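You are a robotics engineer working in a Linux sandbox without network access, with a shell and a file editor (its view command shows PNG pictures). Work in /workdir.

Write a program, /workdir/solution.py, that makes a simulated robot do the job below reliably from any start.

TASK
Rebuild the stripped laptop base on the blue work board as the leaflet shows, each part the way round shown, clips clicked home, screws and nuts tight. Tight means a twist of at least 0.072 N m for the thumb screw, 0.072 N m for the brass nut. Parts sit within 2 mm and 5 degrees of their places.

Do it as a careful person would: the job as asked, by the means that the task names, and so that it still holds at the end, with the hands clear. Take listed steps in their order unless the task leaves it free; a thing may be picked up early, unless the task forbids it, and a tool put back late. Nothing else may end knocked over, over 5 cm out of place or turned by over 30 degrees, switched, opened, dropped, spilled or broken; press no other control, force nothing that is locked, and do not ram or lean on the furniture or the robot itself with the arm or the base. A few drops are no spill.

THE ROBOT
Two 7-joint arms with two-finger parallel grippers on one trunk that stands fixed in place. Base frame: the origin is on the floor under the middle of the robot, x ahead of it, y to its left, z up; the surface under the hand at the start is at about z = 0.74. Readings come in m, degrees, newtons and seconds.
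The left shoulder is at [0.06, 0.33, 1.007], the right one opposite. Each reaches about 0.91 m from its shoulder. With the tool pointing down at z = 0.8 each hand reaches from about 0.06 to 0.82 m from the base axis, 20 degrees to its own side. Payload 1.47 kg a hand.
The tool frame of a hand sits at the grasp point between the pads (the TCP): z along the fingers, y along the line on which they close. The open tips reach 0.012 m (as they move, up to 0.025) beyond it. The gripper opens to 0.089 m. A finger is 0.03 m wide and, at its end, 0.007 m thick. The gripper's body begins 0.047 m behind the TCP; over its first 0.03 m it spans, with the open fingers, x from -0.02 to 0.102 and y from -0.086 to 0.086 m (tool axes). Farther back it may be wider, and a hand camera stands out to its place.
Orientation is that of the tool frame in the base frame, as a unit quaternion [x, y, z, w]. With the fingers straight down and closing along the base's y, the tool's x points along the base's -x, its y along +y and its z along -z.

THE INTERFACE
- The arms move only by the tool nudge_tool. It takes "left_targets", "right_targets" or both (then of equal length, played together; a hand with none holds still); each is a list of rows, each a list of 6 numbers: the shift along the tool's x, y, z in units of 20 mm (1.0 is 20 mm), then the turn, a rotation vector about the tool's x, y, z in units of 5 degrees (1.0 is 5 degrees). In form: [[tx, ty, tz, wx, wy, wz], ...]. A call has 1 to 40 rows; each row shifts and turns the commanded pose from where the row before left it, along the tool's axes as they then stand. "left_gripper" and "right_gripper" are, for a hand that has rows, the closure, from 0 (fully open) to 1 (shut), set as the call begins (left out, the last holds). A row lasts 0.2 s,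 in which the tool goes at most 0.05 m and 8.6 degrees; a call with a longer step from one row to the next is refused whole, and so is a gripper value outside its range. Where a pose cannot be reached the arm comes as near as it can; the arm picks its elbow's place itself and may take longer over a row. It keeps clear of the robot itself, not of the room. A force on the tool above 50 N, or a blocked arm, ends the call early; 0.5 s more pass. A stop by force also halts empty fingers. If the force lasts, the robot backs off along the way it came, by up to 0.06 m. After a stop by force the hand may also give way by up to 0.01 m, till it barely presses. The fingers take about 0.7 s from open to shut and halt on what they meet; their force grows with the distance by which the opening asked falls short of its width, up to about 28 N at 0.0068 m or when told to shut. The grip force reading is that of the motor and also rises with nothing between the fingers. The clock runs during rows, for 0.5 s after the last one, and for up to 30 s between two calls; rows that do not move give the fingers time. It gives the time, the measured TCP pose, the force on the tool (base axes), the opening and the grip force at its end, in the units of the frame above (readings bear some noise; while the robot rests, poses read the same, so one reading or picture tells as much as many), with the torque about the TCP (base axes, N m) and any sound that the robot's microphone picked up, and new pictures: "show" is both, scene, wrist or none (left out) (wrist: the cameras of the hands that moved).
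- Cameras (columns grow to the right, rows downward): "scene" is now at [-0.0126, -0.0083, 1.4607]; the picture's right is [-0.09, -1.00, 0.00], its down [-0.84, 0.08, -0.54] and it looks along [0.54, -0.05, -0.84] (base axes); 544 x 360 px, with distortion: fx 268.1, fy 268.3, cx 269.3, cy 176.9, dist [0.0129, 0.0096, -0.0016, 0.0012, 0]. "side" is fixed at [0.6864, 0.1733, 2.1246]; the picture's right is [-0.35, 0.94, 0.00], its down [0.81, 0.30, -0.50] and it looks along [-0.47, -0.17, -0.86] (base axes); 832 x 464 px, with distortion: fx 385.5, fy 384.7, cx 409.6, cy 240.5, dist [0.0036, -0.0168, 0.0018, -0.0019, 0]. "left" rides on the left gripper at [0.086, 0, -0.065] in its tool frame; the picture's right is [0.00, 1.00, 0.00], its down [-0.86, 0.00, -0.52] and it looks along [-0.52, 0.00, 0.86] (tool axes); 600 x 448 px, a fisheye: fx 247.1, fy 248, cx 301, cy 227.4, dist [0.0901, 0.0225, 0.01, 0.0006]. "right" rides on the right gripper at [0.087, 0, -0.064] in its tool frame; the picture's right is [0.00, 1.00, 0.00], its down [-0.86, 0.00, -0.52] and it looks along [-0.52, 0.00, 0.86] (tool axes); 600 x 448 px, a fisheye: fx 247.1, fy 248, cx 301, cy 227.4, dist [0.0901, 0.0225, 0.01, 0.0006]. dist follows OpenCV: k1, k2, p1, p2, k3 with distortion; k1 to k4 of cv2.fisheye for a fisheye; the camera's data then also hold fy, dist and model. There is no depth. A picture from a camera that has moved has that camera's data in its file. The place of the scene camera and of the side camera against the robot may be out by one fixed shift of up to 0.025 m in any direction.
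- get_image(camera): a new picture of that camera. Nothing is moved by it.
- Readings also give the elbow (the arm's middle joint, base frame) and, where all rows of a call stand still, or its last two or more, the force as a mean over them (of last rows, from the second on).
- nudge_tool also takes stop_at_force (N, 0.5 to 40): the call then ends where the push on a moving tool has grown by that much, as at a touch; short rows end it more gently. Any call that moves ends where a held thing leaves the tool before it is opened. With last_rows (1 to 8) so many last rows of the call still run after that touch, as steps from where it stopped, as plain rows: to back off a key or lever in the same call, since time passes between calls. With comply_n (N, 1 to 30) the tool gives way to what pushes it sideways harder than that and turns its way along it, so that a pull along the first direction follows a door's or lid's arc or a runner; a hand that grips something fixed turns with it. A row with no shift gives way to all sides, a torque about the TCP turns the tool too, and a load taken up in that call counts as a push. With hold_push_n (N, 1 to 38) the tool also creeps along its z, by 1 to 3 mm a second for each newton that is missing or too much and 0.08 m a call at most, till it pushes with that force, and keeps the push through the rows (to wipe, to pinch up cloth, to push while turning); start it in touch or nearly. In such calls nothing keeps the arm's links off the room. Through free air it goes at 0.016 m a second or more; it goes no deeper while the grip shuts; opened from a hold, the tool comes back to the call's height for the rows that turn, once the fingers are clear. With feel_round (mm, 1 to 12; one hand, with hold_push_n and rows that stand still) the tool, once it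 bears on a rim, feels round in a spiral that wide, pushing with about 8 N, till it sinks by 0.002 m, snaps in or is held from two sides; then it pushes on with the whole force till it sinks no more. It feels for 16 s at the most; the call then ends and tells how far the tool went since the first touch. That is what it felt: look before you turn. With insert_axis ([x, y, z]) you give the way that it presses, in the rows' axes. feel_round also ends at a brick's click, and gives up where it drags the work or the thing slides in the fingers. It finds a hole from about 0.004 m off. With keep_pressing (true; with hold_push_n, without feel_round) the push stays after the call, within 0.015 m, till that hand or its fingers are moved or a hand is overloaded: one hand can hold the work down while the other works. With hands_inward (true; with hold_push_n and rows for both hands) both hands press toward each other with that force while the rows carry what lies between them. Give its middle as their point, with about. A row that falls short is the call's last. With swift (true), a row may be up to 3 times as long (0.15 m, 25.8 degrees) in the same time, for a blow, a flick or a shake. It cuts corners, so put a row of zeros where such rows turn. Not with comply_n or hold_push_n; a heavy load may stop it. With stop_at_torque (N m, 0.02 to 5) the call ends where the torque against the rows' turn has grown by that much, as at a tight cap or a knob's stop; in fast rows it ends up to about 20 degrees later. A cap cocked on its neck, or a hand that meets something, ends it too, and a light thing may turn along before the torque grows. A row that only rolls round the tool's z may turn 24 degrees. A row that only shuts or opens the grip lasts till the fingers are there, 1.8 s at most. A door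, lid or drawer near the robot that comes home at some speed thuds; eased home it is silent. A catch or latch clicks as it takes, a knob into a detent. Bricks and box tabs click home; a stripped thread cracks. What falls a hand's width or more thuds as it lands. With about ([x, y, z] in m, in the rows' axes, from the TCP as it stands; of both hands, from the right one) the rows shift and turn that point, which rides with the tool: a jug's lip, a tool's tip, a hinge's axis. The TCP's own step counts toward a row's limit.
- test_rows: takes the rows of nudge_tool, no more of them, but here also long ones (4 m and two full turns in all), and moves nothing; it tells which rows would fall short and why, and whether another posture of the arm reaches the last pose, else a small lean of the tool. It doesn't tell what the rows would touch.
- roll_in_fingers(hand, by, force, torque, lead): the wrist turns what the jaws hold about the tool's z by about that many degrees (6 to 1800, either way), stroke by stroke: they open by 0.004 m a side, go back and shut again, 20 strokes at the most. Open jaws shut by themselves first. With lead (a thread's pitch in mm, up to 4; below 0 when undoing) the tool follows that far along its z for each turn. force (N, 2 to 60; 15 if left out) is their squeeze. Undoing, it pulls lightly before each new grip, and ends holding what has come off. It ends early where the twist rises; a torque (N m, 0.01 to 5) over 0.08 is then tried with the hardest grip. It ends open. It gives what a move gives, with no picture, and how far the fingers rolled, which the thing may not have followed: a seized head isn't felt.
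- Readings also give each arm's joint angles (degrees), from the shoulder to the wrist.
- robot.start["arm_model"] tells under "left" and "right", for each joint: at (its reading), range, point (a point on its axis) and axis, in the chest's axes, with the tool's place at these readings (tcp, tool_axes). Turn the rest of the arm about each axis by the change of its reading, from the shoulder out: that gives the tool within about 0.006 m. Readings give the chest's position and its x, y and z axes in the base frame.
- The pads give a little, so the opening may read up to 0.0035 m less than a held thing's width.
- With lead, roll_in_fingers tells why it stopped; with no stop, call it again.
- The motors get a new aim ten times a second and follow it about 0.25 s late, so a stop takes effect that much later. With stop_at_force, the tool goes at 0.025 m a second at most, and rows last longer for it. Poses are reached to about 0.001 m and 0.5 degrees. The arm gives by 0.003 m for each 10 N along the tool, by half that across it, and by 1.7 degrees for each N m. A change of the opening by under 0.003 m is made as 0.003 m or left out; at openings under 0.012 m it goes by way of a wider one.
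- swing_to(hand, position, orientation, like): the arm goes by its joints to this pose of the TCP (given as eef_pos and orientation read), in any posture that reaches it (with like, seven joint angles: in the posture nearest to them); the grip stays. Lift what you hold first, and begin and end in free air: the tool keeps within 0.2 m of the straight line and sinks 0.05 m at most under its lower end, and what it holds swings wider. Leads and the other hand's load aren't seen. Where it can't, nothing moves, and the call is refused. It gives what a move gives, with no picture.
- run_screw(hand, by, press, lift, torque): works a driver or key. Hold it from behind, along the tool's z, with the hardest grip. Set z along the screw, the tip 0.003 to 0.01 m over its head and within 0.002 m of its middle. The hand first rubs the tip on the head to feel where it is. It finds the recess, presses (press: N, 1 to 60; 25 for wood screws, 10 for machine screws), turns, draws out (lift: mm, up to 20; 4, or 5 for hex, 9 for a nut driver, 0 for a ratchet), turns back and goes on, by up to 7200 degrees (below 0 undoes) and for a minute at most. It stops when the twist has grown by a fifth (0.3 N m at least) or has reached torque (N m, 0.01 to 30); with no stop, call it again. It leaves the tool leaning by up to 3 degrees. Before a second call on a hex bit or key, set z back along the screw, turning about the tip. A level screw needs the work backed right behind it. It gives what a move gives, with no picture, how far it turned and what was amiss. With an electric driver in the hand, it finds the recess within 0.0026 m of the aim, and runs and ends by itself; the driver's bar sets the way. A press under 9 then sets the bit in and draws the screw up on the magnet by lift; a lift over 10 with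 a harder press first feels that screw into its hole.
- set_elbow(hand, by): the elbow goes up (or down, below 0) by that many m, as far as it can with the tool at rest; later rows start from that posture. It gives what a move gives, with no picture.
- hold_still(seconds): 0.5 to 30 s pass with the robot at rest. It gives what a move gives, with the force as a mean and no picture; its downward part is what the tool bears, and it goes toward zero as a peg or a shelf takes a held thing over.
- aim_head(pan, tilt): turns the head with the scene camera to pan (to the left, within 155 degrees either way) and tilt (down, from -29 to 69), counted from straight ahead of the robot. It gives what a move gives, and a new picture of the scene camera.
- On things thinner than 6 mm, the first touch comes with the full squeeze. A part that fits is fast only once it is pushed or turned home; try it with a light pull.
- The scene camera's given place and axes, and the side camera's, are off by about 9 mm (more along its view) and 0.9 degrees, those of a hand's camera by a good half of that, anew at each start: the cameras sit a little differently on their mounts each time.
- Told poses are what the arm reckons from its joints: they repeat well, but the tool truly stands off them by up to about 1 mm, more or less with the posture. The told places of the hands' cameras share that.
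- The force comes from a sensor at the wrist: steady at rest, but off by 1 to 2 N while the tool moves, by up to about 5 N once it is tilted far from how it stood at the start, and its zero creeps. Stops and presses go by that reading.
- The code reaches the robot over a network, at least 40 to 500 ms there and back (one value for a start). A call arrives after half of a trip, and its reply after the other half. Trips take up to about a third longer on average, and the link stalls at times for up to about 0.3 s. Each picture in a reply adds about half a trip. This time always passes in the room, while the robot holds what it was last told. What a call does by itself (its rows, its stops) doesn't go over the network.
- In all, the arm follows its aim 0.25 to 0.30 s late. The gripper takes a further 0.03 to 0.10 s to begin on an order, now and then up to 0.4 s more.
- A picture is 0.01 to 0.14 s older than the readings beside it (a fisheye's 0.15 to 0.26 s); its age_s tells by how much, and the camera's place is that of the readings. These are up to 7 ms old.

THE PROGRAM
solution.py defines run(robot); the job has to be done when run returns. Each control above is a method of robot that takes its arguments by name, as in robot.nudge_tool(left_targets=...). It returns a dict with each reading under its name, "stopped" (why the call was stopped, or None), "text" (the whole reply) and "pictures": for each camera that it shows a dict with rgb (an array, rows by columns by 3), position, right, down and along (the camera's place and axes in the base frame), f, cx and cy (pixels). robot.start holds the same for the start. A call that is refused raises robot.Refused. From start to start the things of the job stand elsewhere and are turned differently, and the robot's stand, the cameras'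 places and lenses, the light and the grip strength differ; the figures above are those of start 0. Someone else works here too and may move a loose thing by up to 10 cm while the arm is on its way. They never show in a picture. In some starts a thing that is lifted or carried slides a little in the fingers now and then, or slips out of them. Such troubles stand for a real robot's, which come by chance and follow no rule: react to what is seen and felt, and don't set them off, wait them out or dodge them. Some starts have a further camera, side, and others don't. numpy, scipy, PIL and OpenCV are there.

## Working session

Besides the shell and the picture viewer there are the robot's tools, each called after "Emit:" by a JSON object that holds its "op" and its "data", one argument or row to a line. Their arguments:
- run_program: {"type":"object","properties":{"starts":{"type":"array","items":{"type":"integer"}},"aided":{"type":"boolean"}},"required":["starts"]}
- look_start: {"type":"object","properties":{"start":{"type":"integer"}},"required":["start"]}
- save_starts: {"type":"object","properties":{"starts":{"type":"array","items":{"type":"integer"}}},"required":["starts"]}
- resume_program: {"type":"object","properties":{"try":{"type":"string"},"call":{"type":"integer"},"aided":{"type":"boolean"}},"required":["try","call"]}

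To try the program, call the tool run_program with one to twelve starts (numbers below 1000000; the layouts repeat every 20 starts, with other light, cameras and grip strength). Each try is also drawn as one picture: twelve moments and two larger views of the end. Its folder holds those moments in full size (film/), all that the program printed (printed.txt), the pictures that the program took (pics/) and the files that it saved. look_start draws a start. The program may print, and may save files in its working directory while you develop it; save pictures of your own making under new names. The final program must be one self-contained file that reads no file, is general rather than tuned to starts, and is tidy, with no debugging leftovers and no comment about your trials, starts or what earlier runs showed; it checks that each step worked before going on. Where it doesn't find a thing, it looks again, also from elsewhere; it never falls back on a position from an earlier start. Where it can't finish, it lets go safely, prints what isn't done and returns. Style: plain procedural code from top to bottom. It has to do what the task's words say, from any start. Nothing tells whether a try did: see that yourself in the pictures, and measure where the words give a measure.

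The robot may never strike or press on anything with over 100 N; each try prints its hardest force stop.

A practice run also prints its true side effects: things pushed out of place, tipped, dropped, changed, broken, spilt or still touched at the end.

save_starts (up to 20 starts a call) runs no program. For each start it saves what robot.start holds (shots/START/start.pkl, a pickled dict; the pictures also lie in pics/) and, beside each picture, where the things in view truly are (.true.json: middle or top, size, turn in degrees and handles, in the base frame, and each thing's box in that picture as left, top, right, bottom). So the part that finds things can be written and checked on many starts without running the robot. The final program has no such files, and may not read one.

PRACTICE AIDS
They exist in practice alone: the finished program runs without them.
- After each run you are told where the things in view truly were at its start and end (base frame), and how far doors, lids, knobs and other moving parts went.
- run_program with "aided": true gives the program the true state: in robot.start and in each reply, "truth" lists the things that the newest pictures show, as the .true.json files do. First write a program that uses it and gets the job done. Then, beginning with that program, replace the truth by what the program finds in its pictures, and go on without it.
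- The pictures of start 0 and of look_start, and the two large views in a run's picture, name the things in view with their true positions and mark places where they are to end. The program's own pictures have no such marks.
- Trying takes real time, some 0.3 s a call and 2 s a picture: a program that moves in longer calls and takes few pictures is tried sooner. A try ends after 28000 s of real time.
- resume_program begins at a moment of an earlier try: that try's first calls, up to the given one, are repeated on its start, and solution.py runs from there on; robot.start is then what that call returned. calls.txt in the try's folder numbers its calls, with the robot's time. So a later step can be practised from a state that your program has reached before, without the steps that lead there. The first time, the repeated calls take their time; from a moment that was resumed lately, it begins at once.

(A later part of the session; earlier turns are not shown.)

```bash
cd /workdir/dev; cat p2_models.py p2b*.py p2c*.py
```

```text
# ---------------------------------------------------------------- shapes of the things

def prism(ring, z0, z1, top, side=None, place=np.eye(4)):
    """A convex solid: an anticlockwise outline raised from z0 to z1. With z0 == z1 it is a print."""
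    ring = np.array(ring, float)
    count = len(ring)
    along = unit(np.roll(ring, -1, 0) - ring)
    normals = np.r_[np.c_[along[:, 1], -along[:, 0], np.zeros(count)], [[0, 0, 1], [0, 0, -1]]]
    printed = z0 == z1
    upper = carry(place, np.c_[ring, np.full(count, z1 + 0.02 * printed)])
    lower = carry(place, np.c_[ring, np.full(count, z0)])
    normals = normals @ place[:3, :3].T
    edges = []
    for i in range(count):
        j = (i + 1) % count
        edges.append((upper[i], upper[j], normals[-2], normals[-2] if printed else normals[i], True))
        if not printed:
            edges.append((lower[i], lower[j], normals[-1], normals[i], True))
            edges.append((lower[j], upper[j], normals[i], normals[j], normals[i] @ normals[j] < 0.6))
    corners = np.r_[upper, lower]
    middle = (corners.min(0) + corners.max(0)) / 2
    return {"normals": normals, "limits": np.sum(normals * np.r_[upper, upper[:1], lower[:1]], 1),
            "colours": [side or top] * count + [top, side or top], "edges": edges, "corners": corners,
            "middle": middle, "radius": np.linalg.norm(corners - middle, axis=1).max(), "printed": printed}


def arc(x, y, radius, first, last, count):
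    angles = np.radians(np.linspace(first, last, count))
    return list(zip(x + radius * np.cos(angles), y + radius * np.sin(angles)))


def box(x0, x1, y0, y1, z0, z1, top, side=None, corner=0.0):
    ring = [(x1, y1), (x0, y1), (x0, y0), (x1, y0)]
    if corner:
        inset = [(x1 - corner, y1 - corner), (x0 + corner, y1 - corner), (x0 + corner, y0 + corner), (x1 - corner, y0 + corner)]
        ring = [p for i, (x, y) in enumerate(inset) for p in arc(x, y, corner, 90 * i, 90 * i + 90, 4)]
    return prism(ring, z0, z1, top, side)


def disc(x, y, radius, z0, z1, top, side=None, place=np.eye(4)):
    count = 24 if radius > 3 else 12
    return prism(arc(x, y, radius * (1 + 3.3 / count ** 2), 0, 360 - 360 / count, count), z0, z1, top, side, place)


def oval(half_length, radius, z, colour):
    return prism(arc(0, half_length - radius, radius, 0, 180, 9) + arc(0, radius - half_length, radius, 180, 360, 9), z, z, colour)


def pipe(points, z, radius, colour):
    solids = []
    for (x0, y0), (x1, y1) in zip(points, points[1:]):
        place = shift(x0, y0, z) @ turn("z", math.degrees(math.atan2(y1 - y0, x1 - x0))) @ turn("y", 90)
        solids.append(disc(0, 0, radius, -0.4, math.hypot(x1 - x0, y1 - y0) + 0.4, colour, place=place))
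    return solids


def guides(x0, x1, y0, y1, z0, z1, leg, colour):
    """Four angles round the corners of a rectangle."""
    solids = []
    for x, inward_x in ((x0, 1), (x1, -1)):
        for y, inward_y in ((y0, 1), (y1, -1)):
            for length_x, length_y in ((leg, 0), (0, leg)):
                solids.append(box(*sorted([x - 2 * inward_x, x + length_x * inward_x]),
                                  *sorted([y - 2 * inward_y, y + length_y * inward_y]), z0, z1, colour))
    return solids


SHAPES = {
    "base": [
        box(-105, 105, -150, 150, -3, 0, "shell"),
        box(55, 97, -62, 130, 0, 0, "panel"), box(42, 94, -130, -78, 0, 0, "panel"),
        box(-76, 38, -145, 34.5, 0, 0, "panel"), box(-68, 22, 47, 113.5, 0, 0, "panel"),
        box(-57, 13, 98, 104, 0, 1.6, "black"), box(-57, 13, 56, 62, 0, 1.6, "black"),
        box(17.5, 20.5, 65, 95, 0, 5.5, "any"), box(28, 42, 80, 90, 0, 4.4, "plastic"),
        box(-55, 5, 141, 145.5, 0, 4.4, "plastic"), box(27, 45.7, 128.2, 149, 0, 4.3, "any"),
        *[disc(x, y, 4, 0, 4.4, "plastic") for x, y in ((35, 98), (35, 72), (1, 128), (-51, 128))],
        *[disc(x, y, 3.4, 0, 7, "plastic") for x, y in ((28, -138), (6, -20), (-46, -20), (-54, -100), (-8, -92))],
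        *[disc(x, y, 4.9, 0, 7, "plastic") for x, y in ((28, 22), (-64, -138))],
        *[disc(x, y, 2, 0, 13, "any") for x, y in ((28, 22), (-64, -138))],
        *[disc(-90, y, 2.2, 0, 9, "any") for y in (130, 70, -70, -130)],
        *[box(x - 4.4, x + 4.4, y - 4.4, y + 4.4, 0, 7, "brass", "plastic", 1.5) for x, y in ((28, -66), (-64, 22))],
        *guides(52, 100, -66.5, 134.5, 0, 6.8, 16, "plastic"), *guides(39.7, 96.3, -132.3, -75.7, 0, 5.2, 10, "plastic"),
        *guides(-61.4, 17.4, 52.6, 107.4, 0, 5.5, 10, "plastic"),
        *[box(x0, x1, y, y + 2.7, 0, 11.4, "shell") for x0, x1, y in ((48.5, 105, 147.3), (-105, -64, 147.3), (0, 105, -150), (-105, -47, -150))],
        box(102.3, 105, -150, -67, 0, 11.4, "shell"), box(95, 105, 140, 150, 0, 14.3, "shell"), box(95, 105, -150, -145, 0, 14.3, "shell"),
        *[box(*sorted([x * x0, x * 113.5]), *sorted([y * y0, y * 158.5]), -3, 3.5, "shell")
          for x in (1, -1) for y in (1, -1) for x0, y0 in ((106, 120.5), (75, 151))]],
    "fan": [
        prism(arc(10, 10, 18, 0, 90, 8) + [(-28, 28), (-28, -28), (28, -28)], 0, 10, "casing", "black"),
        disc(-1, 1, 16.7, 10, 10, "black"),
        box(-39, -28, -8, 8, 0, 3, "cream")],
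    "speaker": [
        box(-8, 8, -24, 24, 0, 13, "black", corner=2),
        box(-6, 6, 24, 35, 0, 4.5, "blue"), box(-6, 6, -35, -24, 0, 4.5, "blue"),
        disc(0, 29.7, 2.3, 4.5, 4.5, "hole"), disc(0, -29.7, 2.3, 4.5, 4.5, "hole"),
        oval(15.4, 5.6, 13.2, "trim"), oval(12.9, 3.9, 13.21, "black")],
    "drive": [
        box(-39, 39, -27, 27, 0, 8, "white", "black", corner=2),
        box(23, 33, -22, 22, 8, 8, "blue"),
        box(35, 39, -13, 13, 8, 8, "gold")],
    "switch card": [
        box(-8, 8, -18, 18, 0, 2, "orange", corner=2),
        box(-7, 7, -7, 7, 2, 9, "steel"),
        disc(0, 0, 4, 9, 9, "black"),
        disc(0, 13, 1.75, 2, 2, "hole"), disc(0, -13, 1.75, 2, 2, "hole")],
    "port card": [
        box(-32, 32, -11, 11, 0, 1.6, "red", corner=2),
        box(3, 17, -3, 11, 1.6, 8.6, "steel"), box(-17, -3, -3, 11, 1.6, 8.6, "steel"),
        disc(26, -6, 1.8, 1.6, 1.6, "hole"), disc(-26, -6, 1.8, 1.6, 1.6, "hole")],
    "jack": [
        box(-7, 7, -8, 8, 0, 13, "black"),
        box(-7, 7, 2.2, 8, 13, 13, "orange"),
        box(-5, -1, -7.8, -4.4, 13, 13, "red"),
        disc(0, 6.5, 4.6, 8, 8, "orange", place=turn("z", 180) @ turn("x", 90)),
        disc(0, 6.5, 2.6, 8.01, 8.01, "hole", place=turn("z", 180) @ turn("x", 90))],
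    "mainboard": [
        box(-54, 54, -88, 88, 0, 1.6, "green", corner=3),
        *[disc(x, y, 5.2, 1.6, 1.6, "ring") for x, y in ((46, 80), (-46, 80), (46, -8), (-46, -80))],
        box(13, 35, 8, 68, 1.6, 4.6, "bed"), box(-39, -17, 8, 68, 1.6, 4.6, "bed"),
        box(39.8, 43.6, 11, 65, 1.6, 5.1, "cream"), box(-12.4, -8.6, 11, 65, 1.6, 5.1, "cream"),
        box(-10, 30, -54, -14, 1.6, 4.8, "cream"),
        box(-44.5, -23.5, -38, -14, 1.6, 4.6, "bed"),
        disc(-32, -59, 10, 1.6, 3.6, "bed"), box(-38, -26, -61, -57, 3.6, 3.6, "gold"),
        box(35.4, 44, -48.6, -19.6, 1.6, 8.6, "plastic"),
        box(7, 15, -88, -74, 1.6, 7.6, "steel"), box(-10, 5, -88, -74, 1.6, 8.6, "steel"), box(-28, -13, -88, -74, 1.6, 13.6, "steel"),
        *[disc(10, y, 3, 1.6, 8, "brass") for y in (-6, -62)], *[disc(10, y, 1.4, 8, 13, "steel") for y in (-6, -62)],
        *guides(8.7, 39.3, 3.7, 72.3, 1.6, 6.6, 7, "steel"), *guides(-43.3, -12.7, 3.7, 72.3, 1.6, 6.6, 7, "steel"),
        *guides(-47.8, -20.2, -41.3, -10.7, 1.6, 6.5, 6, "steel")],
    "screw": [
        disc(0, 0, 5.8, 1, 10, "knurl"), disc(0, 0, 4, 0, 1, "knurl"), disc(0, 0, 1.4, -5, 0, "knurl")],
    "processor": [
        prism([(17.5, 17.5), (-11.5, 17.5), (-17.5, 11.5), (-17.5, -17.5), (17.5, -17.5)], 0, 1.5, "green"),
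        prism([(-6.5, 17.5), (-11.5, 17.5), (-17.5, 11.5), (-17.5, 6.5)], 1.5, 1.5, "gold"),
        box(-11, 12.6, -12.6, 11, 1.5, 2.7, "white", corner=1.5)],
    "heat sink": [
        box(-16.7, 16.7, -19.7, 19.7, 0, 2, "copper", corner=1),
        box(-6, 6, 19.7, 34, 0, 1.6, "steel"), box(-6, 6, -34, -19.7, 0, 1.6, "steel"),
        disc(0, 28, 1.9, 1.6, 1.6, "hole"), disc(0, -28, 1.9, 1.6, 1.6, "hole"),
        box(51, 100, -52.3, -42, -17, 1.5, "fins"),
        *pipe([(-13, 0), (16, 0), (28, -2.5), (35, -9), (38, -19), (39, -33), (43, -43), (54, -47), (100, -47)], 4.8, 2.9, "copper")],
    "nut": [
        disc(0, 0, 6.3, 0, 10, "brass", "dull brass"),
        disc(0, 0, 1.7, 10, 10, "hole"), disc(0, 0, 1.7, 0, 0, "hole", place=turn("x", 180))],
    "memory": [
        box(-15, 15, -34, 34, 0, 3, "green"),
        box(11, 15, -31.5, 9, 3, 3, "gold"), box(11, 15, 13, 32, 3, 3, "gold"),
        *[box(-12.4, 6.5, y - 6.5, y + 6.5, 3, 4.2, "black") for y in (-24, -8, 8, 24)]],
    "cell": [disc(0, 0, 10, 0, 3.2, "white", "steel")],
    "radio card": [
        box(-13.5, 13.5, -15, 15, 0, 1.4, "blue"),
        box(9.5, 13.5, -13.5, 13.5, 1.4, 1.4, "any"),
        box(-10, 7, -12, 12, 1.4, 2.9, "white")],
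    "battery": [
        box(-24, 24, -100, 100, 0, 18, "black", corner=1),
        box(-18.1, 18.1, -22, 78.3, 18, 18, "white"), box(-18.1, 18.1, 78.3, 92.2, 18, 18, "red"),
        box(-24, -17, -76, -54, 18, 18, "gold")],
    "board": [box(-198, 138, -430, 440, -11, -3, "board")],
    "pad": [box(-11, 11, -13, 13, 0, 17, "pink")],
    "sticker": [box(-6.5, 6.5, -45, 45, 0, 0.1, "cream")],
    "foam": [
        box(-11, 11, -45, 45, 0, 9, "pink"),
        disc(0, 25, 1.7, 9, 9, "hole"), disc(0, -25, 1.7, 9, 9, "hole")],
}


# The ways in which a thing can lie, if there are more than one.
LIES = {
    "speaker": [np.eye(4), turn("y", 25), turn("y", 90)],
    "jack": [np.eye(4), turn("y", 90), turn("y", -90), turn("x", 90), turn("x", -90), turn("y", 180)],
    "nut": [np.eye(4), turn("y", 90)],
    "screw": [turn("y", 90)],
    "heat sink": [np.eye(4), spin([-4, -9, 0])],
}

ROUND = ("screw", "nut", "cell")

# The turn about its own upright axis after which a thing looks the same again, if less than a full turn.
PERIODS = {"switch card": 180, "foam": 180, "sticker": 180}

# Turns after which a thing looks much the same, so that they have to be tried out.
QUARTERS = [turn("z", angle) for angle in (90, 180, 270)]
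LOOKALIKES = {
    "fan": QUARTERS, "processor": QUARTERS, "radio card": QUARTERS, "switch card": [], "cell": [],
    "heat sink": [spin([8, 0, 0]), spin([-8, 0, 0]), spin([0, 8, 0]), spin([0, -8, 0])],
    "speaker": [turn("y", angle) for angle in (25, -25, 90, -90, 180)],
    "jack": [spin(vector) for vector in Rotation.create_group("O").as_rotvec(degrees=True)],
    "screw": [turn("z", angle) @ turn("y", 90) for angle in range(0, 360, 30)] + [np.eye(4), turn("y", 180)],
    "nut": [turn("z", angle) @ turn("y", 90) for angle in range(0, 180, 30)] + [np.eye(4)],
}


def corners_of(solids, pose=np.eye(4)):
    return carry(pose, np.concatenate([solid["corners"] for solid in solids]))


def middle_of(name, pose):
    return carry(pose, SHAPES[name][0]["middle"])


# ---------------------------------------------------------------- colours

# Usual brightness, blueness and greenness of each material, then the spread of each.
COLOURS = {
    "any": (0.00, 0.10, 0.00, 0.90, 0.70, 0.30),
    "hole": (-0.80, 0.10, 0.00, 0.55, 0.70, 0.18),
    "shell": (-0.85, 0.05, -0.01, 0.38, 0.07, 0.03),
    "panel": (0.39, 0.05, 0.02, 0.14, 0.04, 0.02),
    "plastic": (-0.22, 0.09, 0.01, 0.38, 0.05, 0.03),
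    "casing": (0.39, 0.11, 0.03, 0.12, 0.05, 0.02),
    "black": (-0.75, 0.20, 0.00, 0.33, 0.13, 0.03),
    "bed": (-0.50, 0.16, 0.02, 0.25, 0.06, 0.06),
    "cream": (0.35, 0.00, 0.05, 0.25, 0.13, 0.04),
    "blue": (0.03, 0.96, 0.06, 0.23, 0.14, 0.04),
    "trim": (0.20, 0.12, 0.01, 0.30, 0.05, 0.02),
    "steel": (0.20, 0.10, 0.02, 0.42, 0.15, 0.06),
    "knurl": (0.08, 0.17, 0.01, 0.36, 0.10, 0.02),
    "white": (0.56, 0.17, 0.00, 0.15, 0.04, 0.02),
    "gold": (0.23, -0.38, 0.15, 0.25, 0.18, 0.05),
    "orange": (0.07, -0.72, 0.15, 0.21, 0.17, 0.05),
    "red": (-0.17, -0.59, -0.35, 0.19, 0.21, 0.08),
    "green": (-0.13, 0.28, 0.30, 0.27, 0.09, 0.09),
    "ring": (0.09, -0.16, 0.02, 0.38, 0.27, 0.03),
    "copper": (0.05, -0.59, -0.03, 0.29, 0.16, 0.03),
    "fins": (-0.77, -0.33, -0.09, 0.37, 0.36, 0.06),
    "brass": (0.00, -0.45, 0.18, 0.40, 0.18, 0.07),
    "pink": (0.35, -0.06, -0.16, 0.20, 0.05, 0.02),
    "board": (-0.10, 0.73, 0.02, 0.20, 0.06, 0.02),
    "table": (-0.16, 0.11, 0.01, 0.17, 0.06, 0.02),
    "dull brass": (-0.45, -0.20, 0.14, 0.35, 0.30, 0.06),
}
COLOUR_NAMES = list(COLOURS)
COLOUR_TABLE = np.array(list(COLOURS.values()), np.float32)


def tones_of(picture):
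    """Brightness, blueness and greenness of each pixel, in light that is evened out by the blue board's colour."""
    small = cv2.resize(picture, None, fx=0.125, fy=0.125, interpolation=cv2.INTER_AREA) + 4
    logs = np.log(small)
    blueness = logs[..., 2] - logs[..., 0]
    board = (blueness > 0.45) & (blueness < 1.2) & (small[..., 1] > 40) & (small[..., 1] > small[..., 0] * 1.2)
    gains = np.ones(3)
    if board.sum() > 20:
        middle = np.median(logs[board], 0)
        board &= np.abs(logs - middle).max(2) < 0.5
        weight = cv2.GaussianBlur(board.astype(np.float32), (0, 0), 7)
        shading = cv2.GaussianBlur((logs - middle).mean(2) * board, (0, 0), 7) / (weight + 0.05)
        gains = np.exp(-cv2.resize(shading, picture.shape[1::-1]))[..., None] * (np.array([75, 115, 165]) / np.exp(middle))
    red, green, blue = np.log(picture * gains + 10).astype(np.float32).transpose(2, 0, 1)
    return np.dstack([(red + green + blue) / 3 - 4.8, blue - red, green - (red + blue) / 2])


def likeness(tones, colours):
    table = COLOUR_TABLE[colours]
    return 0.1 + 0.9 * np.exp(-0.25 * np.sum(((tones - table[..., :3]) / table[..., 3:]) ** 2, -1))


def density(tones, middle, spread):
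    """A bell with long tails: how usual these tones are for a colour."""
    return (1 + np.sum(((tones - middle) / spread) ** 2, -1) / 5) ** -4 / np.prod(spread, -1)
```

```bash
cd /workdir/dev; cat p3_fit.py p5_look.py p6_calib.py
```

```text
# ---------------------------------------------------------------- fitting a shape to pictures

def cast(solids, eye, targets):
    """First solid face on the line from the eye to each target: its colour, and the share of the way to it."""
    lines = targets - eye
    lengths = np.linalg.norm(lines, axis=1)
    nearest = np.full(len(targets), np.inf)
    colours = np.full(len(targets), COLOUR_NAMES.index("any"))
    for solid in solids:
        to_middle = solid["middle"] - eye
        near = np.flatnonzero(to_middle @ to_middle - (lines @ to_middle / lengths) ** 2 <= solid["radius"] ** 2)
        if len(near) == 0:
            continue
        rates = lines[near] @ solid["normals"].T
        rates[np.abs(rates) < 1e-9] = 1e-9
        shares = (solid["limits"] - solid["normals"] @ eye) / rates
        entries = np.where(rates < 0, shares, -np.inf)
        faces = entries.argmax(1)
        entry = entries.max(1)
        hit = (entry > 0) & (entry < np.where(rates > 0, shares, np.inf).min(1)) & (entry < nearest[near])
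        nearest[near[hit]] = entry[hit]
        colours[near[hit]] = np.array([COLOUR_NAMES.index(c) for c in solid["colours"]])[faces[hit]]
    return colours, nearest


def in_sight(view, points, blockers=()):
    """Which points lie in the usable part of the picture with no finger or other blocker before them."""
    pixels = project(view, points)
    height, width = view["tones"].shape[:2]
    seen = (pixels[:, 0] > 5) & (pixels[:, 0] < width - 6) & (pixels[:, 1] > 5) & (pixels[:, 1] < height - 6)
    if view["model"] == "fisheye":
        seen &= (np.hypot(pixels[:, 0] - width / 2, pixels[:, 1] - height / 2) < 0.49 * width) & (pixels[:, 1] < 0.87 * height)
    for solids, pose in list(view["blockers"]) + list(blockers):
        back = inverse(pose)
        seen &= cast(solids, carry(back, view["pose"][:3, 3]), carry(back, points))[1] > 1
    return seen


def outline(solids, pose, view, blockers=(), most=450):
    """Points on the edges that the view shows, with each edge's direction and the colours to both sides."""
    eye = carry(inverse(pose), view["pose"][:3, 3])
    start, end, first, second, sharp = (np.array(column) for column in zip(*[e for s in solids for e in s["edges"]]))
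    faces_first, faces_second = np.sum((eye - start) * first, 1) > 0, np.sum((eye - start) * second, 1) > 0
    shown = (faces_first != faces_second) | (faces_first & sharp)
    start, end = start[shown], end[shown]
    lengths = np.linalg.norm(end - start, axis=1)
    pixel = np.linalg.norm(start.mean(0) - eye) / view["f"]
    steps = np.arange(0.3 * pixel, lengths.sum(), max(1.2 * pixel, lengths.sum() / (2 * most)))
    index = np.searchsorted(np.cumsum(lengths), steps)
    along = unit(end - start)[index]
    points = end[index] - along * (np.cumsum(lengths)[index] - steps)[:, None]
    distances = np.linalg.norm(points - eye, axis=1)
    aside = unit(np.cross(along, points - eye)) * (distances / view["f"])[:, None]
    colours, shares = cast(solids, eye, np.r_[points - 1.2 * aside, points + 1.2 * aside, points - 0.2 * aside, points + 0.2 * aside])
    colours, shares = colours.reshape(4, -1), shares.reshape(4, -1)
    keep = (shares[2:].min(0) > 1 - 1.5 / distances) & (colours[0] != colours[1]) & np.all(colours[:2] == colours[2:], 0)
    keep &= in_sight(view, carry(pose, points), blockers)
    return points[keep], along[keep], aside[keep], colours[0, keep], colours[1, keep]


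def edge_strengths(solids, pose, view, reach, blockers=()):
    """For each outline point, how much the picture looks like that edge at steps along its normal."""
    points, along, aside, before, after = outline(solids, pose, view, blockers)
    if len(points) < 8:
        return None
    pixels = project(view, carry(pose, points))
    tangents = unit(project(view, carry(pose, points + 0.1 * along)) - pixels)
    normals = np.c_[-tangents[:, 1], tangents[:, 0]]
    normals *= np.sign(np.sum(normals * (project(view, carry(pose, points + aside)) - pixels), 1))[:, None]
    steps = np.arange(-reach - 2, reach + 2.01, 0.5)
    line = pixels[:, None] + normals[:, None] * steps[:, None]
    grey = sum(sample(view["picture"], line + tangents[:, None] * k) for k in (-0.8, 0, 0.8)) / 3
    slopes = np.linalg.norm(grey[:, 5:-3] - grey[:, 3:-5], axis=2)
    tones = sample(view["tones"], line)
    match = 1.0
    for near, far, colours, beyond in ((tones[:, :-8], tones[:, 8:], before, after), (tones[:, 8:], tones[:, :-8], after, before)):
        match = match * likeness(near, colours[:, None])
        match[beyond == 0] *= 1.05 - 0.6 * likeness(far[beyond == 0], colours[beyond == 0, None])
    return {"points": points, "pixels": pixels, "normals": normals, "steps": steps[4:-4], "slopes": slopes,
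            "strengths": slopes / (slopes + 12) * match}


def edge_offsets(edges, expected, reach):
    """The likeliest place of each edge along its normal, to a fraction of a pixel, and its weight."""
    slopes, steps = edges["slopes"], edges["steps"]
    peaks = np.zeros(slopes.shape, bool)
    peaks[:, 1:-1] = (slopes[:, 1:-1] >= slopes[:, :-2]) & (slopes[:, 1:-1] > slopes[:, 2:])
    rated = edges["strengths"] * peaks / (1 + ((steps - expected[:, None]) / reach) ** 4)
    rows, best = np.arange(len(slopes)), np.clip(rated.argmax(1), 1, len(steps) - 2)
    left, middle, right = slopes[rows, best - 1], slopes[rows, best], slopes[rows, best + 1]
    return steps[best] + 0.25 * np.clip((left - right) / np.minimum(left - 2 * middle + right, -1e-6), -1, 1), rated[rows, best]


def common_offset(edges, reach):
    """The shift of the whole outline in the picture that suits all edges best, as offsets along the normals."""
    grid = np.arange(-reach, reach + 0.1, 0.75)
    shifts = np.array([(u, v) for u in grid for v in grid if math.hypot(u, v) <= reach])
    offsets = edges["normals"] @ shifts.T
    columns = np.clip(np.rint((offsets - edges["steps"][0]) * 2).astype(int), 0, len(edges["steps"]) - 1)
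    totals = np.take_along_axis(edges["strengths"], columns, 1).sum(0)
    return offsets[:, np.argmax(totals * (1 - 0.1 * np.sum(shifts ** 2, 1) / reach ** 2))]


def adjust(scene, spreads, reaches, searches=True):
    """Least squares on edges. scene(values) lists (solids, pose, view, blockers); spreads are the values' priors.

    Returns the values and the share of outline points that ended on an edge of the picture."""
    spreads = np.array(spreads, float)
    values, agreement = np.zeros(len(spreads)), 0.0
    for stage, reach in enumerate(reaches):
        found = []
        for number, (solids, pose, view, blockers) in enumerate(scene(values)):
            edges = edge_strengths(solids, pose, view, reach + 1, blockers)
            if edges:
                rough = searches and stage == 0
                expected = common_offset(edges, reach) if rough else np.zeros(len(edges["points"]))
                offsets, weights = edge_offsets(edges, expected, min(reach, 2.5) if rough else reach)
                found.append((number, edges, offsets, weights))
        if not found:
            return values, 0.0

        def misses(trial):
            placed = scene(trial)
            return np.concatenate([np.sum((project(placed[n][2], carry(placed[n][1], e["points"])) - e["pixels"]) * e["normals"], 1) - o
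                                   for n, e, o, _ in found])

        weights = np.concatenate([w for *_, w in found])
        errors = misses(values)
        rates = np.array([(misses(values + 0.01 * step) - errors) / 0.01 for step in np.eye(len(values))]).T
        change = np.zeros(len(values))
        for softness in np.geomspace(reach, max(0.4, reach / 4), 5):
            trust = 2 * weights / (1 + ((errors + rates @ change) / softness) ** 2)
            change = -np.linalg.solve((rates.T * trust) @ rates + np.diag(spreads ** -2), (rates.T * trust) @ errors + values / spreads ** 2)
        values = values + change
        agreement = float(np.mean(np.minimum(weights / 0.15, 1) * np.exp(-(errors + rates @ change) ** 2)))
    return values, agreement


def fit(solids, pose, views, spreads, reaches=(6, 3, 2, 1.5), axes=np.eye(4), blockers=()):
    """Refines a pose. The spreads limit its shifts along and turns about the given axes, through its middle."""
    corners = np.concatenate([s["corners"] for s in solids])
    pivot = shift(*carry(pose, corners.mean(0)))
    pivot[:3, :3] = axes[:3, :3]
    local = inverse(pivot) @ pose

    def moved(values):
        return pivot @ shift(*values[:3]) @ spin(values[3:]) @ local

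    values, agreement = adjust(lambda v: [(solids, moved(v), view, blockers) for view in views], spreads, reaches)
    return moved(values), agreement


# ---------------------------------------------------------------- looking for things

def lines_of_sight(view):
    """The direction in which each pixel looks, in the camera's axes."""
    angles = np.radians(np.arange(0, 88 if view["model"] == "fisheye" else 60, 0.25))
    ahead = np.c_[np.sin(angles), 0 * angles, np.cos(angles)]
    radii = (project({**view, "pose": np.eye(4)}, ahead)[:, 0] - view["cx"]) / view["f"]
    rows, columns = np.indices(view["picture"].shape[:2])
    x, y = (columns - view["cx"]) / view["f"], (rows - view["cy"]) / view["fy"]
    radius = np.hypot(x, y) + 1e-9
    angle = np.interp(radius, radii, angles)
    return np.dstack([x / radius * np.sin(angle), y / radius * np.sin(angle), np.cos(angle)]).astype(np.float32)


def colour_density(tones, colours):
    table = COLOUR_TABLE[colours]
    return density(tones, table[..., :3], table[..., 3:])


def ground_density(tones):
    """How usual each pixel's tones are for bare board or table, going by the pixels round it."""
    coarse = cv2.medianBlur(np.clip(tones[::4, ::4] * 64 + 128.5, 0, 255).astype(np.uint8), 13)
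    coarse = (coarse.astype(np.float32) - 128) / 64
    grounds = [COLOUR_NAMES.index(c) for c in ("board", "table")]
    likes = [np.clip(2.5 * likeness(coarse, c) - 0.5, 0, 1).astype(np.float32) for c in grounds]
    total = np.ones(tones.shape[:2], np.float32)
    for ground, like in zip(grounds, likes):
        weight = cv2.GaussianBlur(like, (0, 0), 1.5)
        local = cv2.GaussianBlur(coarse * like[..., None], (0, 0), 1.5) / (weight[..., None] + 1e-6)
        local, weight, other = (cv2.resize(image, tones.shape[1::-1]) for image in (local, weight, 1 - np.maximum(*likes)))
        lit = density(tones, local, np.float32([0.08, 0.05, 0.03]))
        shaded = density(tones, local - np.float32([0.2, 0, 0]), np.float32([0.16, 0.06, 0.03]))
        total += np.minimum(4 * weight, 1) * (0.7 * lit + 0.2 * shaded) + 0.4 * other * colour_density(tones, ground)
    return total


def make_view(camera, picture):
    view = {key: picture[key] for key in ("f", "fy", "cx", "cy", "dist", "model")}
    view.update(camera=camera, pose=shift(*1000 * np.array(picture["position"])), blockers=[], picture=picture["rgb"].astype(np.float32))
    view["pose"][:3, :3] = np.array([picture["right"], picture["down"], picture["along"]]).T
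    view["tones"] = tones_of(view["picture"])
    if camera in HANDS:
        view["tool"] = tool_pose(camera)
        view["pose"] = view["tool"] @ world["mounts"].setdefault(camera, inverse(view["tool"]) @ view["pose"])
        view["blockers"] = [(fingers(gap_of(camera), 0.6), view["tool"])]
    if camera not in world["rays"]:
        world["rays"][camera] = lines_of_sight(view)
    return view


def look(camera):
    return make_view(camera, ask("get_image", camera=camera)["pictures"][camera])


def covered(solids, pose, view, step=1):
    """The rows and columns of the pixels that a shape covers, and its colours there."""
    height, width = view["tones"].shape[:2]
    pixels = project(view, corners_of(solids, pose))
    margin = 2 + 0.1 * np.ptp(pixels, axis=0).max()
    low, high = np.maximum(pixels.min(0) - margin, 0).astype(int), np.minimum(pixels.max(0) + margin, [width, height]).astype(int)
    rows, columns = (grid.ravel() for grid in np.mgrid[low[1]:max(high[1], low[1]):step, low[0]:max(high[0], low[0]):step])
    camera = inverse(pose) @ view["pose"]
    colours, shares = cast(solids, camera[:3, 3], carry(camera, world["rays"][view["camera"]][rows, columns]))
    hit = np.isfinite(shares)
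    return rows[hit], columns[hit], colours[hit]


def usual_of(view):
    """For each pixel, how well it is explained without a further thing; 0 where the view shows nothing of use."""
    if "usual" not in view:
        view["usual"] = ground_density(view["tones"])
        rays = world["rays"][view["camera"]][::4, ::4]
        seen = in_sight(view, carry(view["pose"], 400 * rays.reshape(-1, 3))).reshape(rays.shape[:2])
        view["usual"] *= cv2.resize(seen.astype(np.uint8), view["usual"].shape[::-1], interpolation=cv2.INTER_NEAREST)
    return view["usual"]


def explain(name, pose, views, sure=30.0):
    """Marks a known thing in the views, so that it is not taken for another."""
    for view in views:
        usual = usual_of(view)
        rows, columns, colours = covered(SHAPES[name], pose, view, 2 if name in ("base", "mainboard") else 1)
        for colour in np.unique(colours):
            mask = np.zeros(usual.shape, np.uint8)
            mask[rows[colours == colour], columns[colours == colour]] = 1
            mask = (cv2.dilate(mask, np.ones((5, 5))) > 0) & (usual > 0)
            usual[mask] = np.maximum(usual[mask], 2 * colour_density(view["tones"][mask], colour) + sure)


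def evidence(view, rows, columns, colours):
    """How much better these pixels suit the given colours than what is expected there anyway."""
    usual = usual_of(view)[rows, columns]
    return np.clip(np.log((colour_density(view["tones"][rows, columns], colours) + 0.3) / (usual + 1e-3)), -3, 3) * (usual > 0)


def pixels_at(view, points):
    height, width = view["tones"].shape[:2]
    pixels = np.rint(project(view, points)).astype(int)
    return np.clip(pixels[..., 1], 0, height - 1), np.clip(pixels[..., 0], 0, width - 1)


def stencil(name, lie):
    """A lying thing seen from above: points with their colours and weights. Those round its rim weigh against it."""
    solids = SHAPES[name]
    corners = corners_of(solids, lie)
    lie = shift(*-middle_of(name, lie)[:2], -corners[:, 2].min()) @ lie
    low, high = corners_of(solids, lie).min(0), corners_of(solids, lie).max(0)
    step = math.sqrt(np.prod(high[:2] - low[:2]) / {"heat sink": 500, "base": 400}.get(name, 40 + 1.2 * max(high - low)))
    x, y = np.meshgrid(*[np.arange(-2.5 * step, h - l + 3 * step, step) + l for l, h in zip(low[:2], high[:2])])
    floor, eye = np.c_[x.ravel(), y.ravel(), 0 * x.ravel()], np.array([0, 0, 5000.0])
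    colours, shares = cast(solids, carry(inverse(lie), eye), carry(inverse(lie), floor))
    inside = np.isfinite(shares)
    away = cv2.distanceTransform((~inside).reshape(x.shape).astype(np.uint8), cv2.DIST_L2, 3).ravel()
    rim = (away > 1.5) & (away < 2.5) if step < 3 else (away > 0) & (away < 1.5)
    floor[:, 2] = np.where(inside, 5000 * (1 - shares), high[2] / 2)
    counts = np.bincount(colours[inside])
    weights = counts[colours[inside]] ** -0.4
    return {"lie": lie, "points": np.r_[floor[inside], floor[rim]], "size": np.sort(high[:2] - low[:2]),
            "colours": np.r_[colours[inside], np.full(rim.sum(), counts.argmax())],
            "weights": np.r_[weights / weights.sum(), np.full(rim.sum(), -1 / rim.sum())]}


def rate_places(pattern, places, view, level):
    """How well a stencil suits a view at each place, given as x, y and yaw."""
    cos, sin = np.cos(np.radians(places[:, 2:])), np.sin(np.radians(places[:, 2:]))
    x, y, z = pattern["points"].T
    points = np.stack([places[:, :1] + cos * x - sin * y, places[:, 1:2] + sin * x + cos * y, level + z + 0 * cos], -1)
    marks = evidence(view, *pixels_at(view, points), pattern["colours"])
    return np.where(pattern["weights"] < 0, np.maximum(marks, 0), marks) @ pattern["weights"]


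def view_costs(views, points):
    """For each view and point, a figure that is low where the point is seen from near and from above."""
    costs = []
    for view in views:
        lines = view["pose"][:3, 3] - points
        seen = usual_of(view)[pixels_at(view, points)] > 0
        for dx, dy in ((15, 15), (15, -15), (-15, 15), (-15, -15)):
            seen = seen * (1 - 0.2 * (usual_of(view)[pixels_at(view, points + [dx, dy, 0])] == 0))
        costs.append(np.sum(lines ** 2, 1) / np.maximum(lines[:, 2], 1) / (seen + 1e-6))
    return np.array(costs)


def candidates(name, views, centre, extent, level, count, variety=2):
    """The likeliest rough poses of a thing that lies at about this level, within an extent of the centre.

    For each way of lying it gives up to count poses, and up to variety of them at any one spot."""
    poses = []
    for lie in LIES.get(name, [np.eye(4)]):
        pattern = stencil(name, lie)
        step = min(max(2.5, pattern["size"][0] / 5), 6 if name == "heat sink" else 30)
        steps = np.array([step, step, min(30, math.degrees(2.2 * step / pattern["size"][1]))])
        x, y = np.meshgrid(*[np.arange(-e, e + step / 2, step) + c for c, e in zip(centre, extent)])
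        points = np.c_[x.ravel(), y.ravel(), np.full(x.size, level + 5)]
        costs = view_costs(views, points)
        found, chosen = [], []
        for number, view in enumerate(views):
            mine = points[(costs.argmin(0) == number) & (costs.min(0) < 1e4)]
            spots = mine[:, None] + np.array([(u, v, 0) for u in (-1, 0, 1) for v in (-1, 0, 1)]) * step * 1.2
            marks = np.max([evidence(view, *pixels_at(view, spots), c) for c in set(pattern["colours"])], 0)
            mine = mine[np.mean(marks > 0.4, 1) > 0.4]
            places = np.array([(*point[:2], yaw) for point in mine for yaw in np.arange(0, 360, steps[2])]).reshape(-1, 3)
            if len(places):
                ratings = np.concatenate([rate_places(pattern, places[i:i + 2000], view, level) for i in range(0, len(places), 2000)])
                found += [(ratings[i], places[i], view) for i in np.argsort(-ratings)[:1000] if ratings[i] > -0.3]
        for _, place, view in sorted(found, key=lambda item: -item[0]):
            near = [other for other in chosen if math.dist(other[:2], place[:2]) < 5 + 0.55 * pattern["size"][1]]
            if len(chosen) < count and len(near) < variety and all(abs(wrap(other[2] - place[2], PERIODS.get(name, 360))) > 55 for other in near):
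                chosen.append(place)
                for share in 0.5 ** np.arange(1, math.log2(step) + 1):
                    trials = place + share * steps * (np.indices((5, 5, 3)).reshape(3, -1).T - [2, 2, 1])
                    place = trials[rate_places(pattern, trials, view, level).argmax()]
                poses.append(shift(*place[:2], level) @ turn("z", place[2]) @ pattern["lie"])
    return poses


def best_views(name, pose, views, count):
    costs = view_costs(views, middle_of(name, pose)[None])[:, 0]
    return [views[i] for i in np.argsort(costs)[:count] if costs[i] < 2.2 * costs.min()]


def suitability(name, pose, views):
    """How well the colours of the views suit a thing at this pose, less how far its main colour spills over its rim."""
    step = 3 if name in ("base", "mainboard", "battery") else 1
    marks, spills = [], []
    for view in views:
        rows, columns, colours = covered(SHAPES[name], pose, view, step)
        seen = usual_of(view)[rows, columns] > 0
        if seen.sum() > 15:
            mask = np.ones(view["usual"].shape, np.uint8)
            mask[rows, columns] = 0
            away = cv2.distanceTransform(mask, cv2.DIST_L2, 3)
            marks.append(evidence(view, rows[seen], columns[seen], colours[seen]))
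            spills.append(evidence(view, *np.nonzero((away > 1.5 + step) & (away < 4 + step)), np.bincount(colours).argmax()))
    return float(np.concatenate(marks).mean() - np.maximum(np.concatenate(spills), 0).mean()) if marks else -3.0


def sighting_of(name, pose, views):
    """Fits a thing to the views, from a rough pose, and rates the result."""
    eye = views[0]["pose"][:3, 3] - middle_of(name, pose)
    if len(views) > 1:
        lifts = [shift(*eye * rise / eye[2]) @ pose for rise in (0, -8, -4, 4, 8, 14)]
        pose = max(lifts, key=lambda lifted: suitability(name, lifted, views[1:]))
    reach = max(3.5, 2.5 * views[0]["f"] / np.linalg.norm(eye))
    pose, agreement = fit(SHAPES[name], pose, views, [3, 3, 3, 6, 6, 6] if len(views) > 1 else [3, 3, 1, 3, 3, 6], (reach, reach, 2.5, 1.5))
    return {"name": name, "pose": pose, "rating": suitability(name, pose, views) + 4 * agreement}


def find(name, views, centre, extent, level, count=4, variety=2):
    """Sightings of a thing, the best first."""
    poses = candidates(name, views, centre, extent, level, count, variety)
    return sorted((sighting_of(name, pose, best_views(name, pose, views, 3)) for pose in poses), key=rating_of, reverse=True)


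def rating_of(sighting):
    return sighting["rating"]


def agreement_with(name, pose, view):
    return fit(SHAPES[name], pose, [view], [0.3] * 6, (1.5,))[1]


def laid_flat(name, pose):
    """The pose, turned about the thing's middle till the thing lies level."""
    up = pose[2, :3] * ([1, 1, 0] if name in ROUND and abs(pose[2, 2]) < 0.7 else np.abs(pose[2, :3]) == np.abs(pose[2, :3]).max())
    axis, middle = np.cross(pose[:3, :3] @ unit(up), [0, 0, 1]), middle_of(name, pose)
    return shift(*middle) @ spin(unit(axis) * math.degrees(math.asin(np.linalg.norm(axis)))) @ shift(*-middle) @ pose


def examine(thing, views):
    """The best sighting of a thing at about its last known place, with all the poses that look alike tried out."""
    name, known = thing["name"], thing["pose"]
    poses = [known] + candidates(name, views[:1], middle_of(name, known)[:2], (14, 14), corners_of(SHAPES[name], known)[:, 2].min(), 2)
    best = max((sighting_of(name, pose, views) for pose in poses), key=rating_of)
    centre = shift(*SHAPES[name][0]["middle"])
    start = shift(*middle_of(name, best["pose"])) if name in ROUND else best["pose"] @ centre
    others = [sighting_of(name, start @ change @ inverse(centre), views) for change in LOOKALIKES.get(name, [turn("z", 180)])]
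    best = max([best] + others, key=rating_of)
    pose, agreement = fit(SHAPES[name], laid_flat(name, best["pose"]), views, [2, 2, 2 if len(views) > 1 else 0.5, 0.1, 0.1, 4], (3, 2, 1.5))
    level = {"name": name, "pose": pose, "rating": suitability(name, pose, views) + 4 * agreement}
    note("examined", name, len(views), best["rating"], best["pose"], "level", level["rating"], level["pose"], sorted([round(o["rating"], 1) for o in others])[-3:])
    if level["rating"] > best["rating"] - 0.3:
        best = level
    if name in ROUND:
        best["pose"] = frame(best["pose"][:3, 3], best["pose"][:3, 2], known[:3, 0] + 0.01 * known[:3, 1])
    return best


# ---------------------------------------------------------------- calibrating the hand cameras

def remounted(view, mount):
    return {**view, "pose": view["tool"] @ mount}


def solve_mount(views, base):
    """How a hand's camera really sits, and where the base lies, from views of the base at several wrist angles."""
    solids, mount, spreads = SHAPES["base"], world["mounts"][views[0]["camera"]], np.array([8, 8, 8, 1, 1, 1, 20, 20, 0.05, 0.1, 0.1, 5])
    marks = np.array([(60, 0, 0), (-60, 0, 0), (0, -120, 0), (0, 60, 0)])

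    def changed(values):
        return mount @ shift(*values[:3]) @ spin(values[3:6]), base @ shift(*values[6:9]) @ spin(values[9:])

    def misses(values):
        trial, pose = changed(values)
        gaps = [carry(view["tool"] @ trial @ from_camera, marks) - carry(pose, marks) for view, from_camera in seen]
        return np.r_[np.ravel(gaps), values / spreads]

    def scene(values):
        trial, pose = changed(values)
        return [(solids, pose, remounted(view, trial), ()) for view in views]

    for _ in range(2):
        seen = []
        for view in (remounted(view, mount) for view in views):
            guesses = [base] + candidates("base", [view], base[:2, 3], (30, 30), base[2, 3] - 3, 1)
            pose, agreement = max((fit(solids, guess, [view], [8, 8, 8, 1.5, 1.5, 2], (16, 8, 4, 2, 1.5)) for guess in guesses), key=lambda f: f[1])
            if agreement > 0.45:
                seen.append((view, inverse(view["pose"]) @ pose))
        mount, base = changed(least_squares(misses, np.zeros(12), loss="soft_l1", f_scale=0.5).x)
    values, agreement = adjust(scene, [3, 3, 3, 1, 1, 1, 3, 3, 0.01, 0.05, 0.05, 1], (3, 2, 1.5), False)
    return (*changed(values), agreement * len(seen) / len(views))
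```

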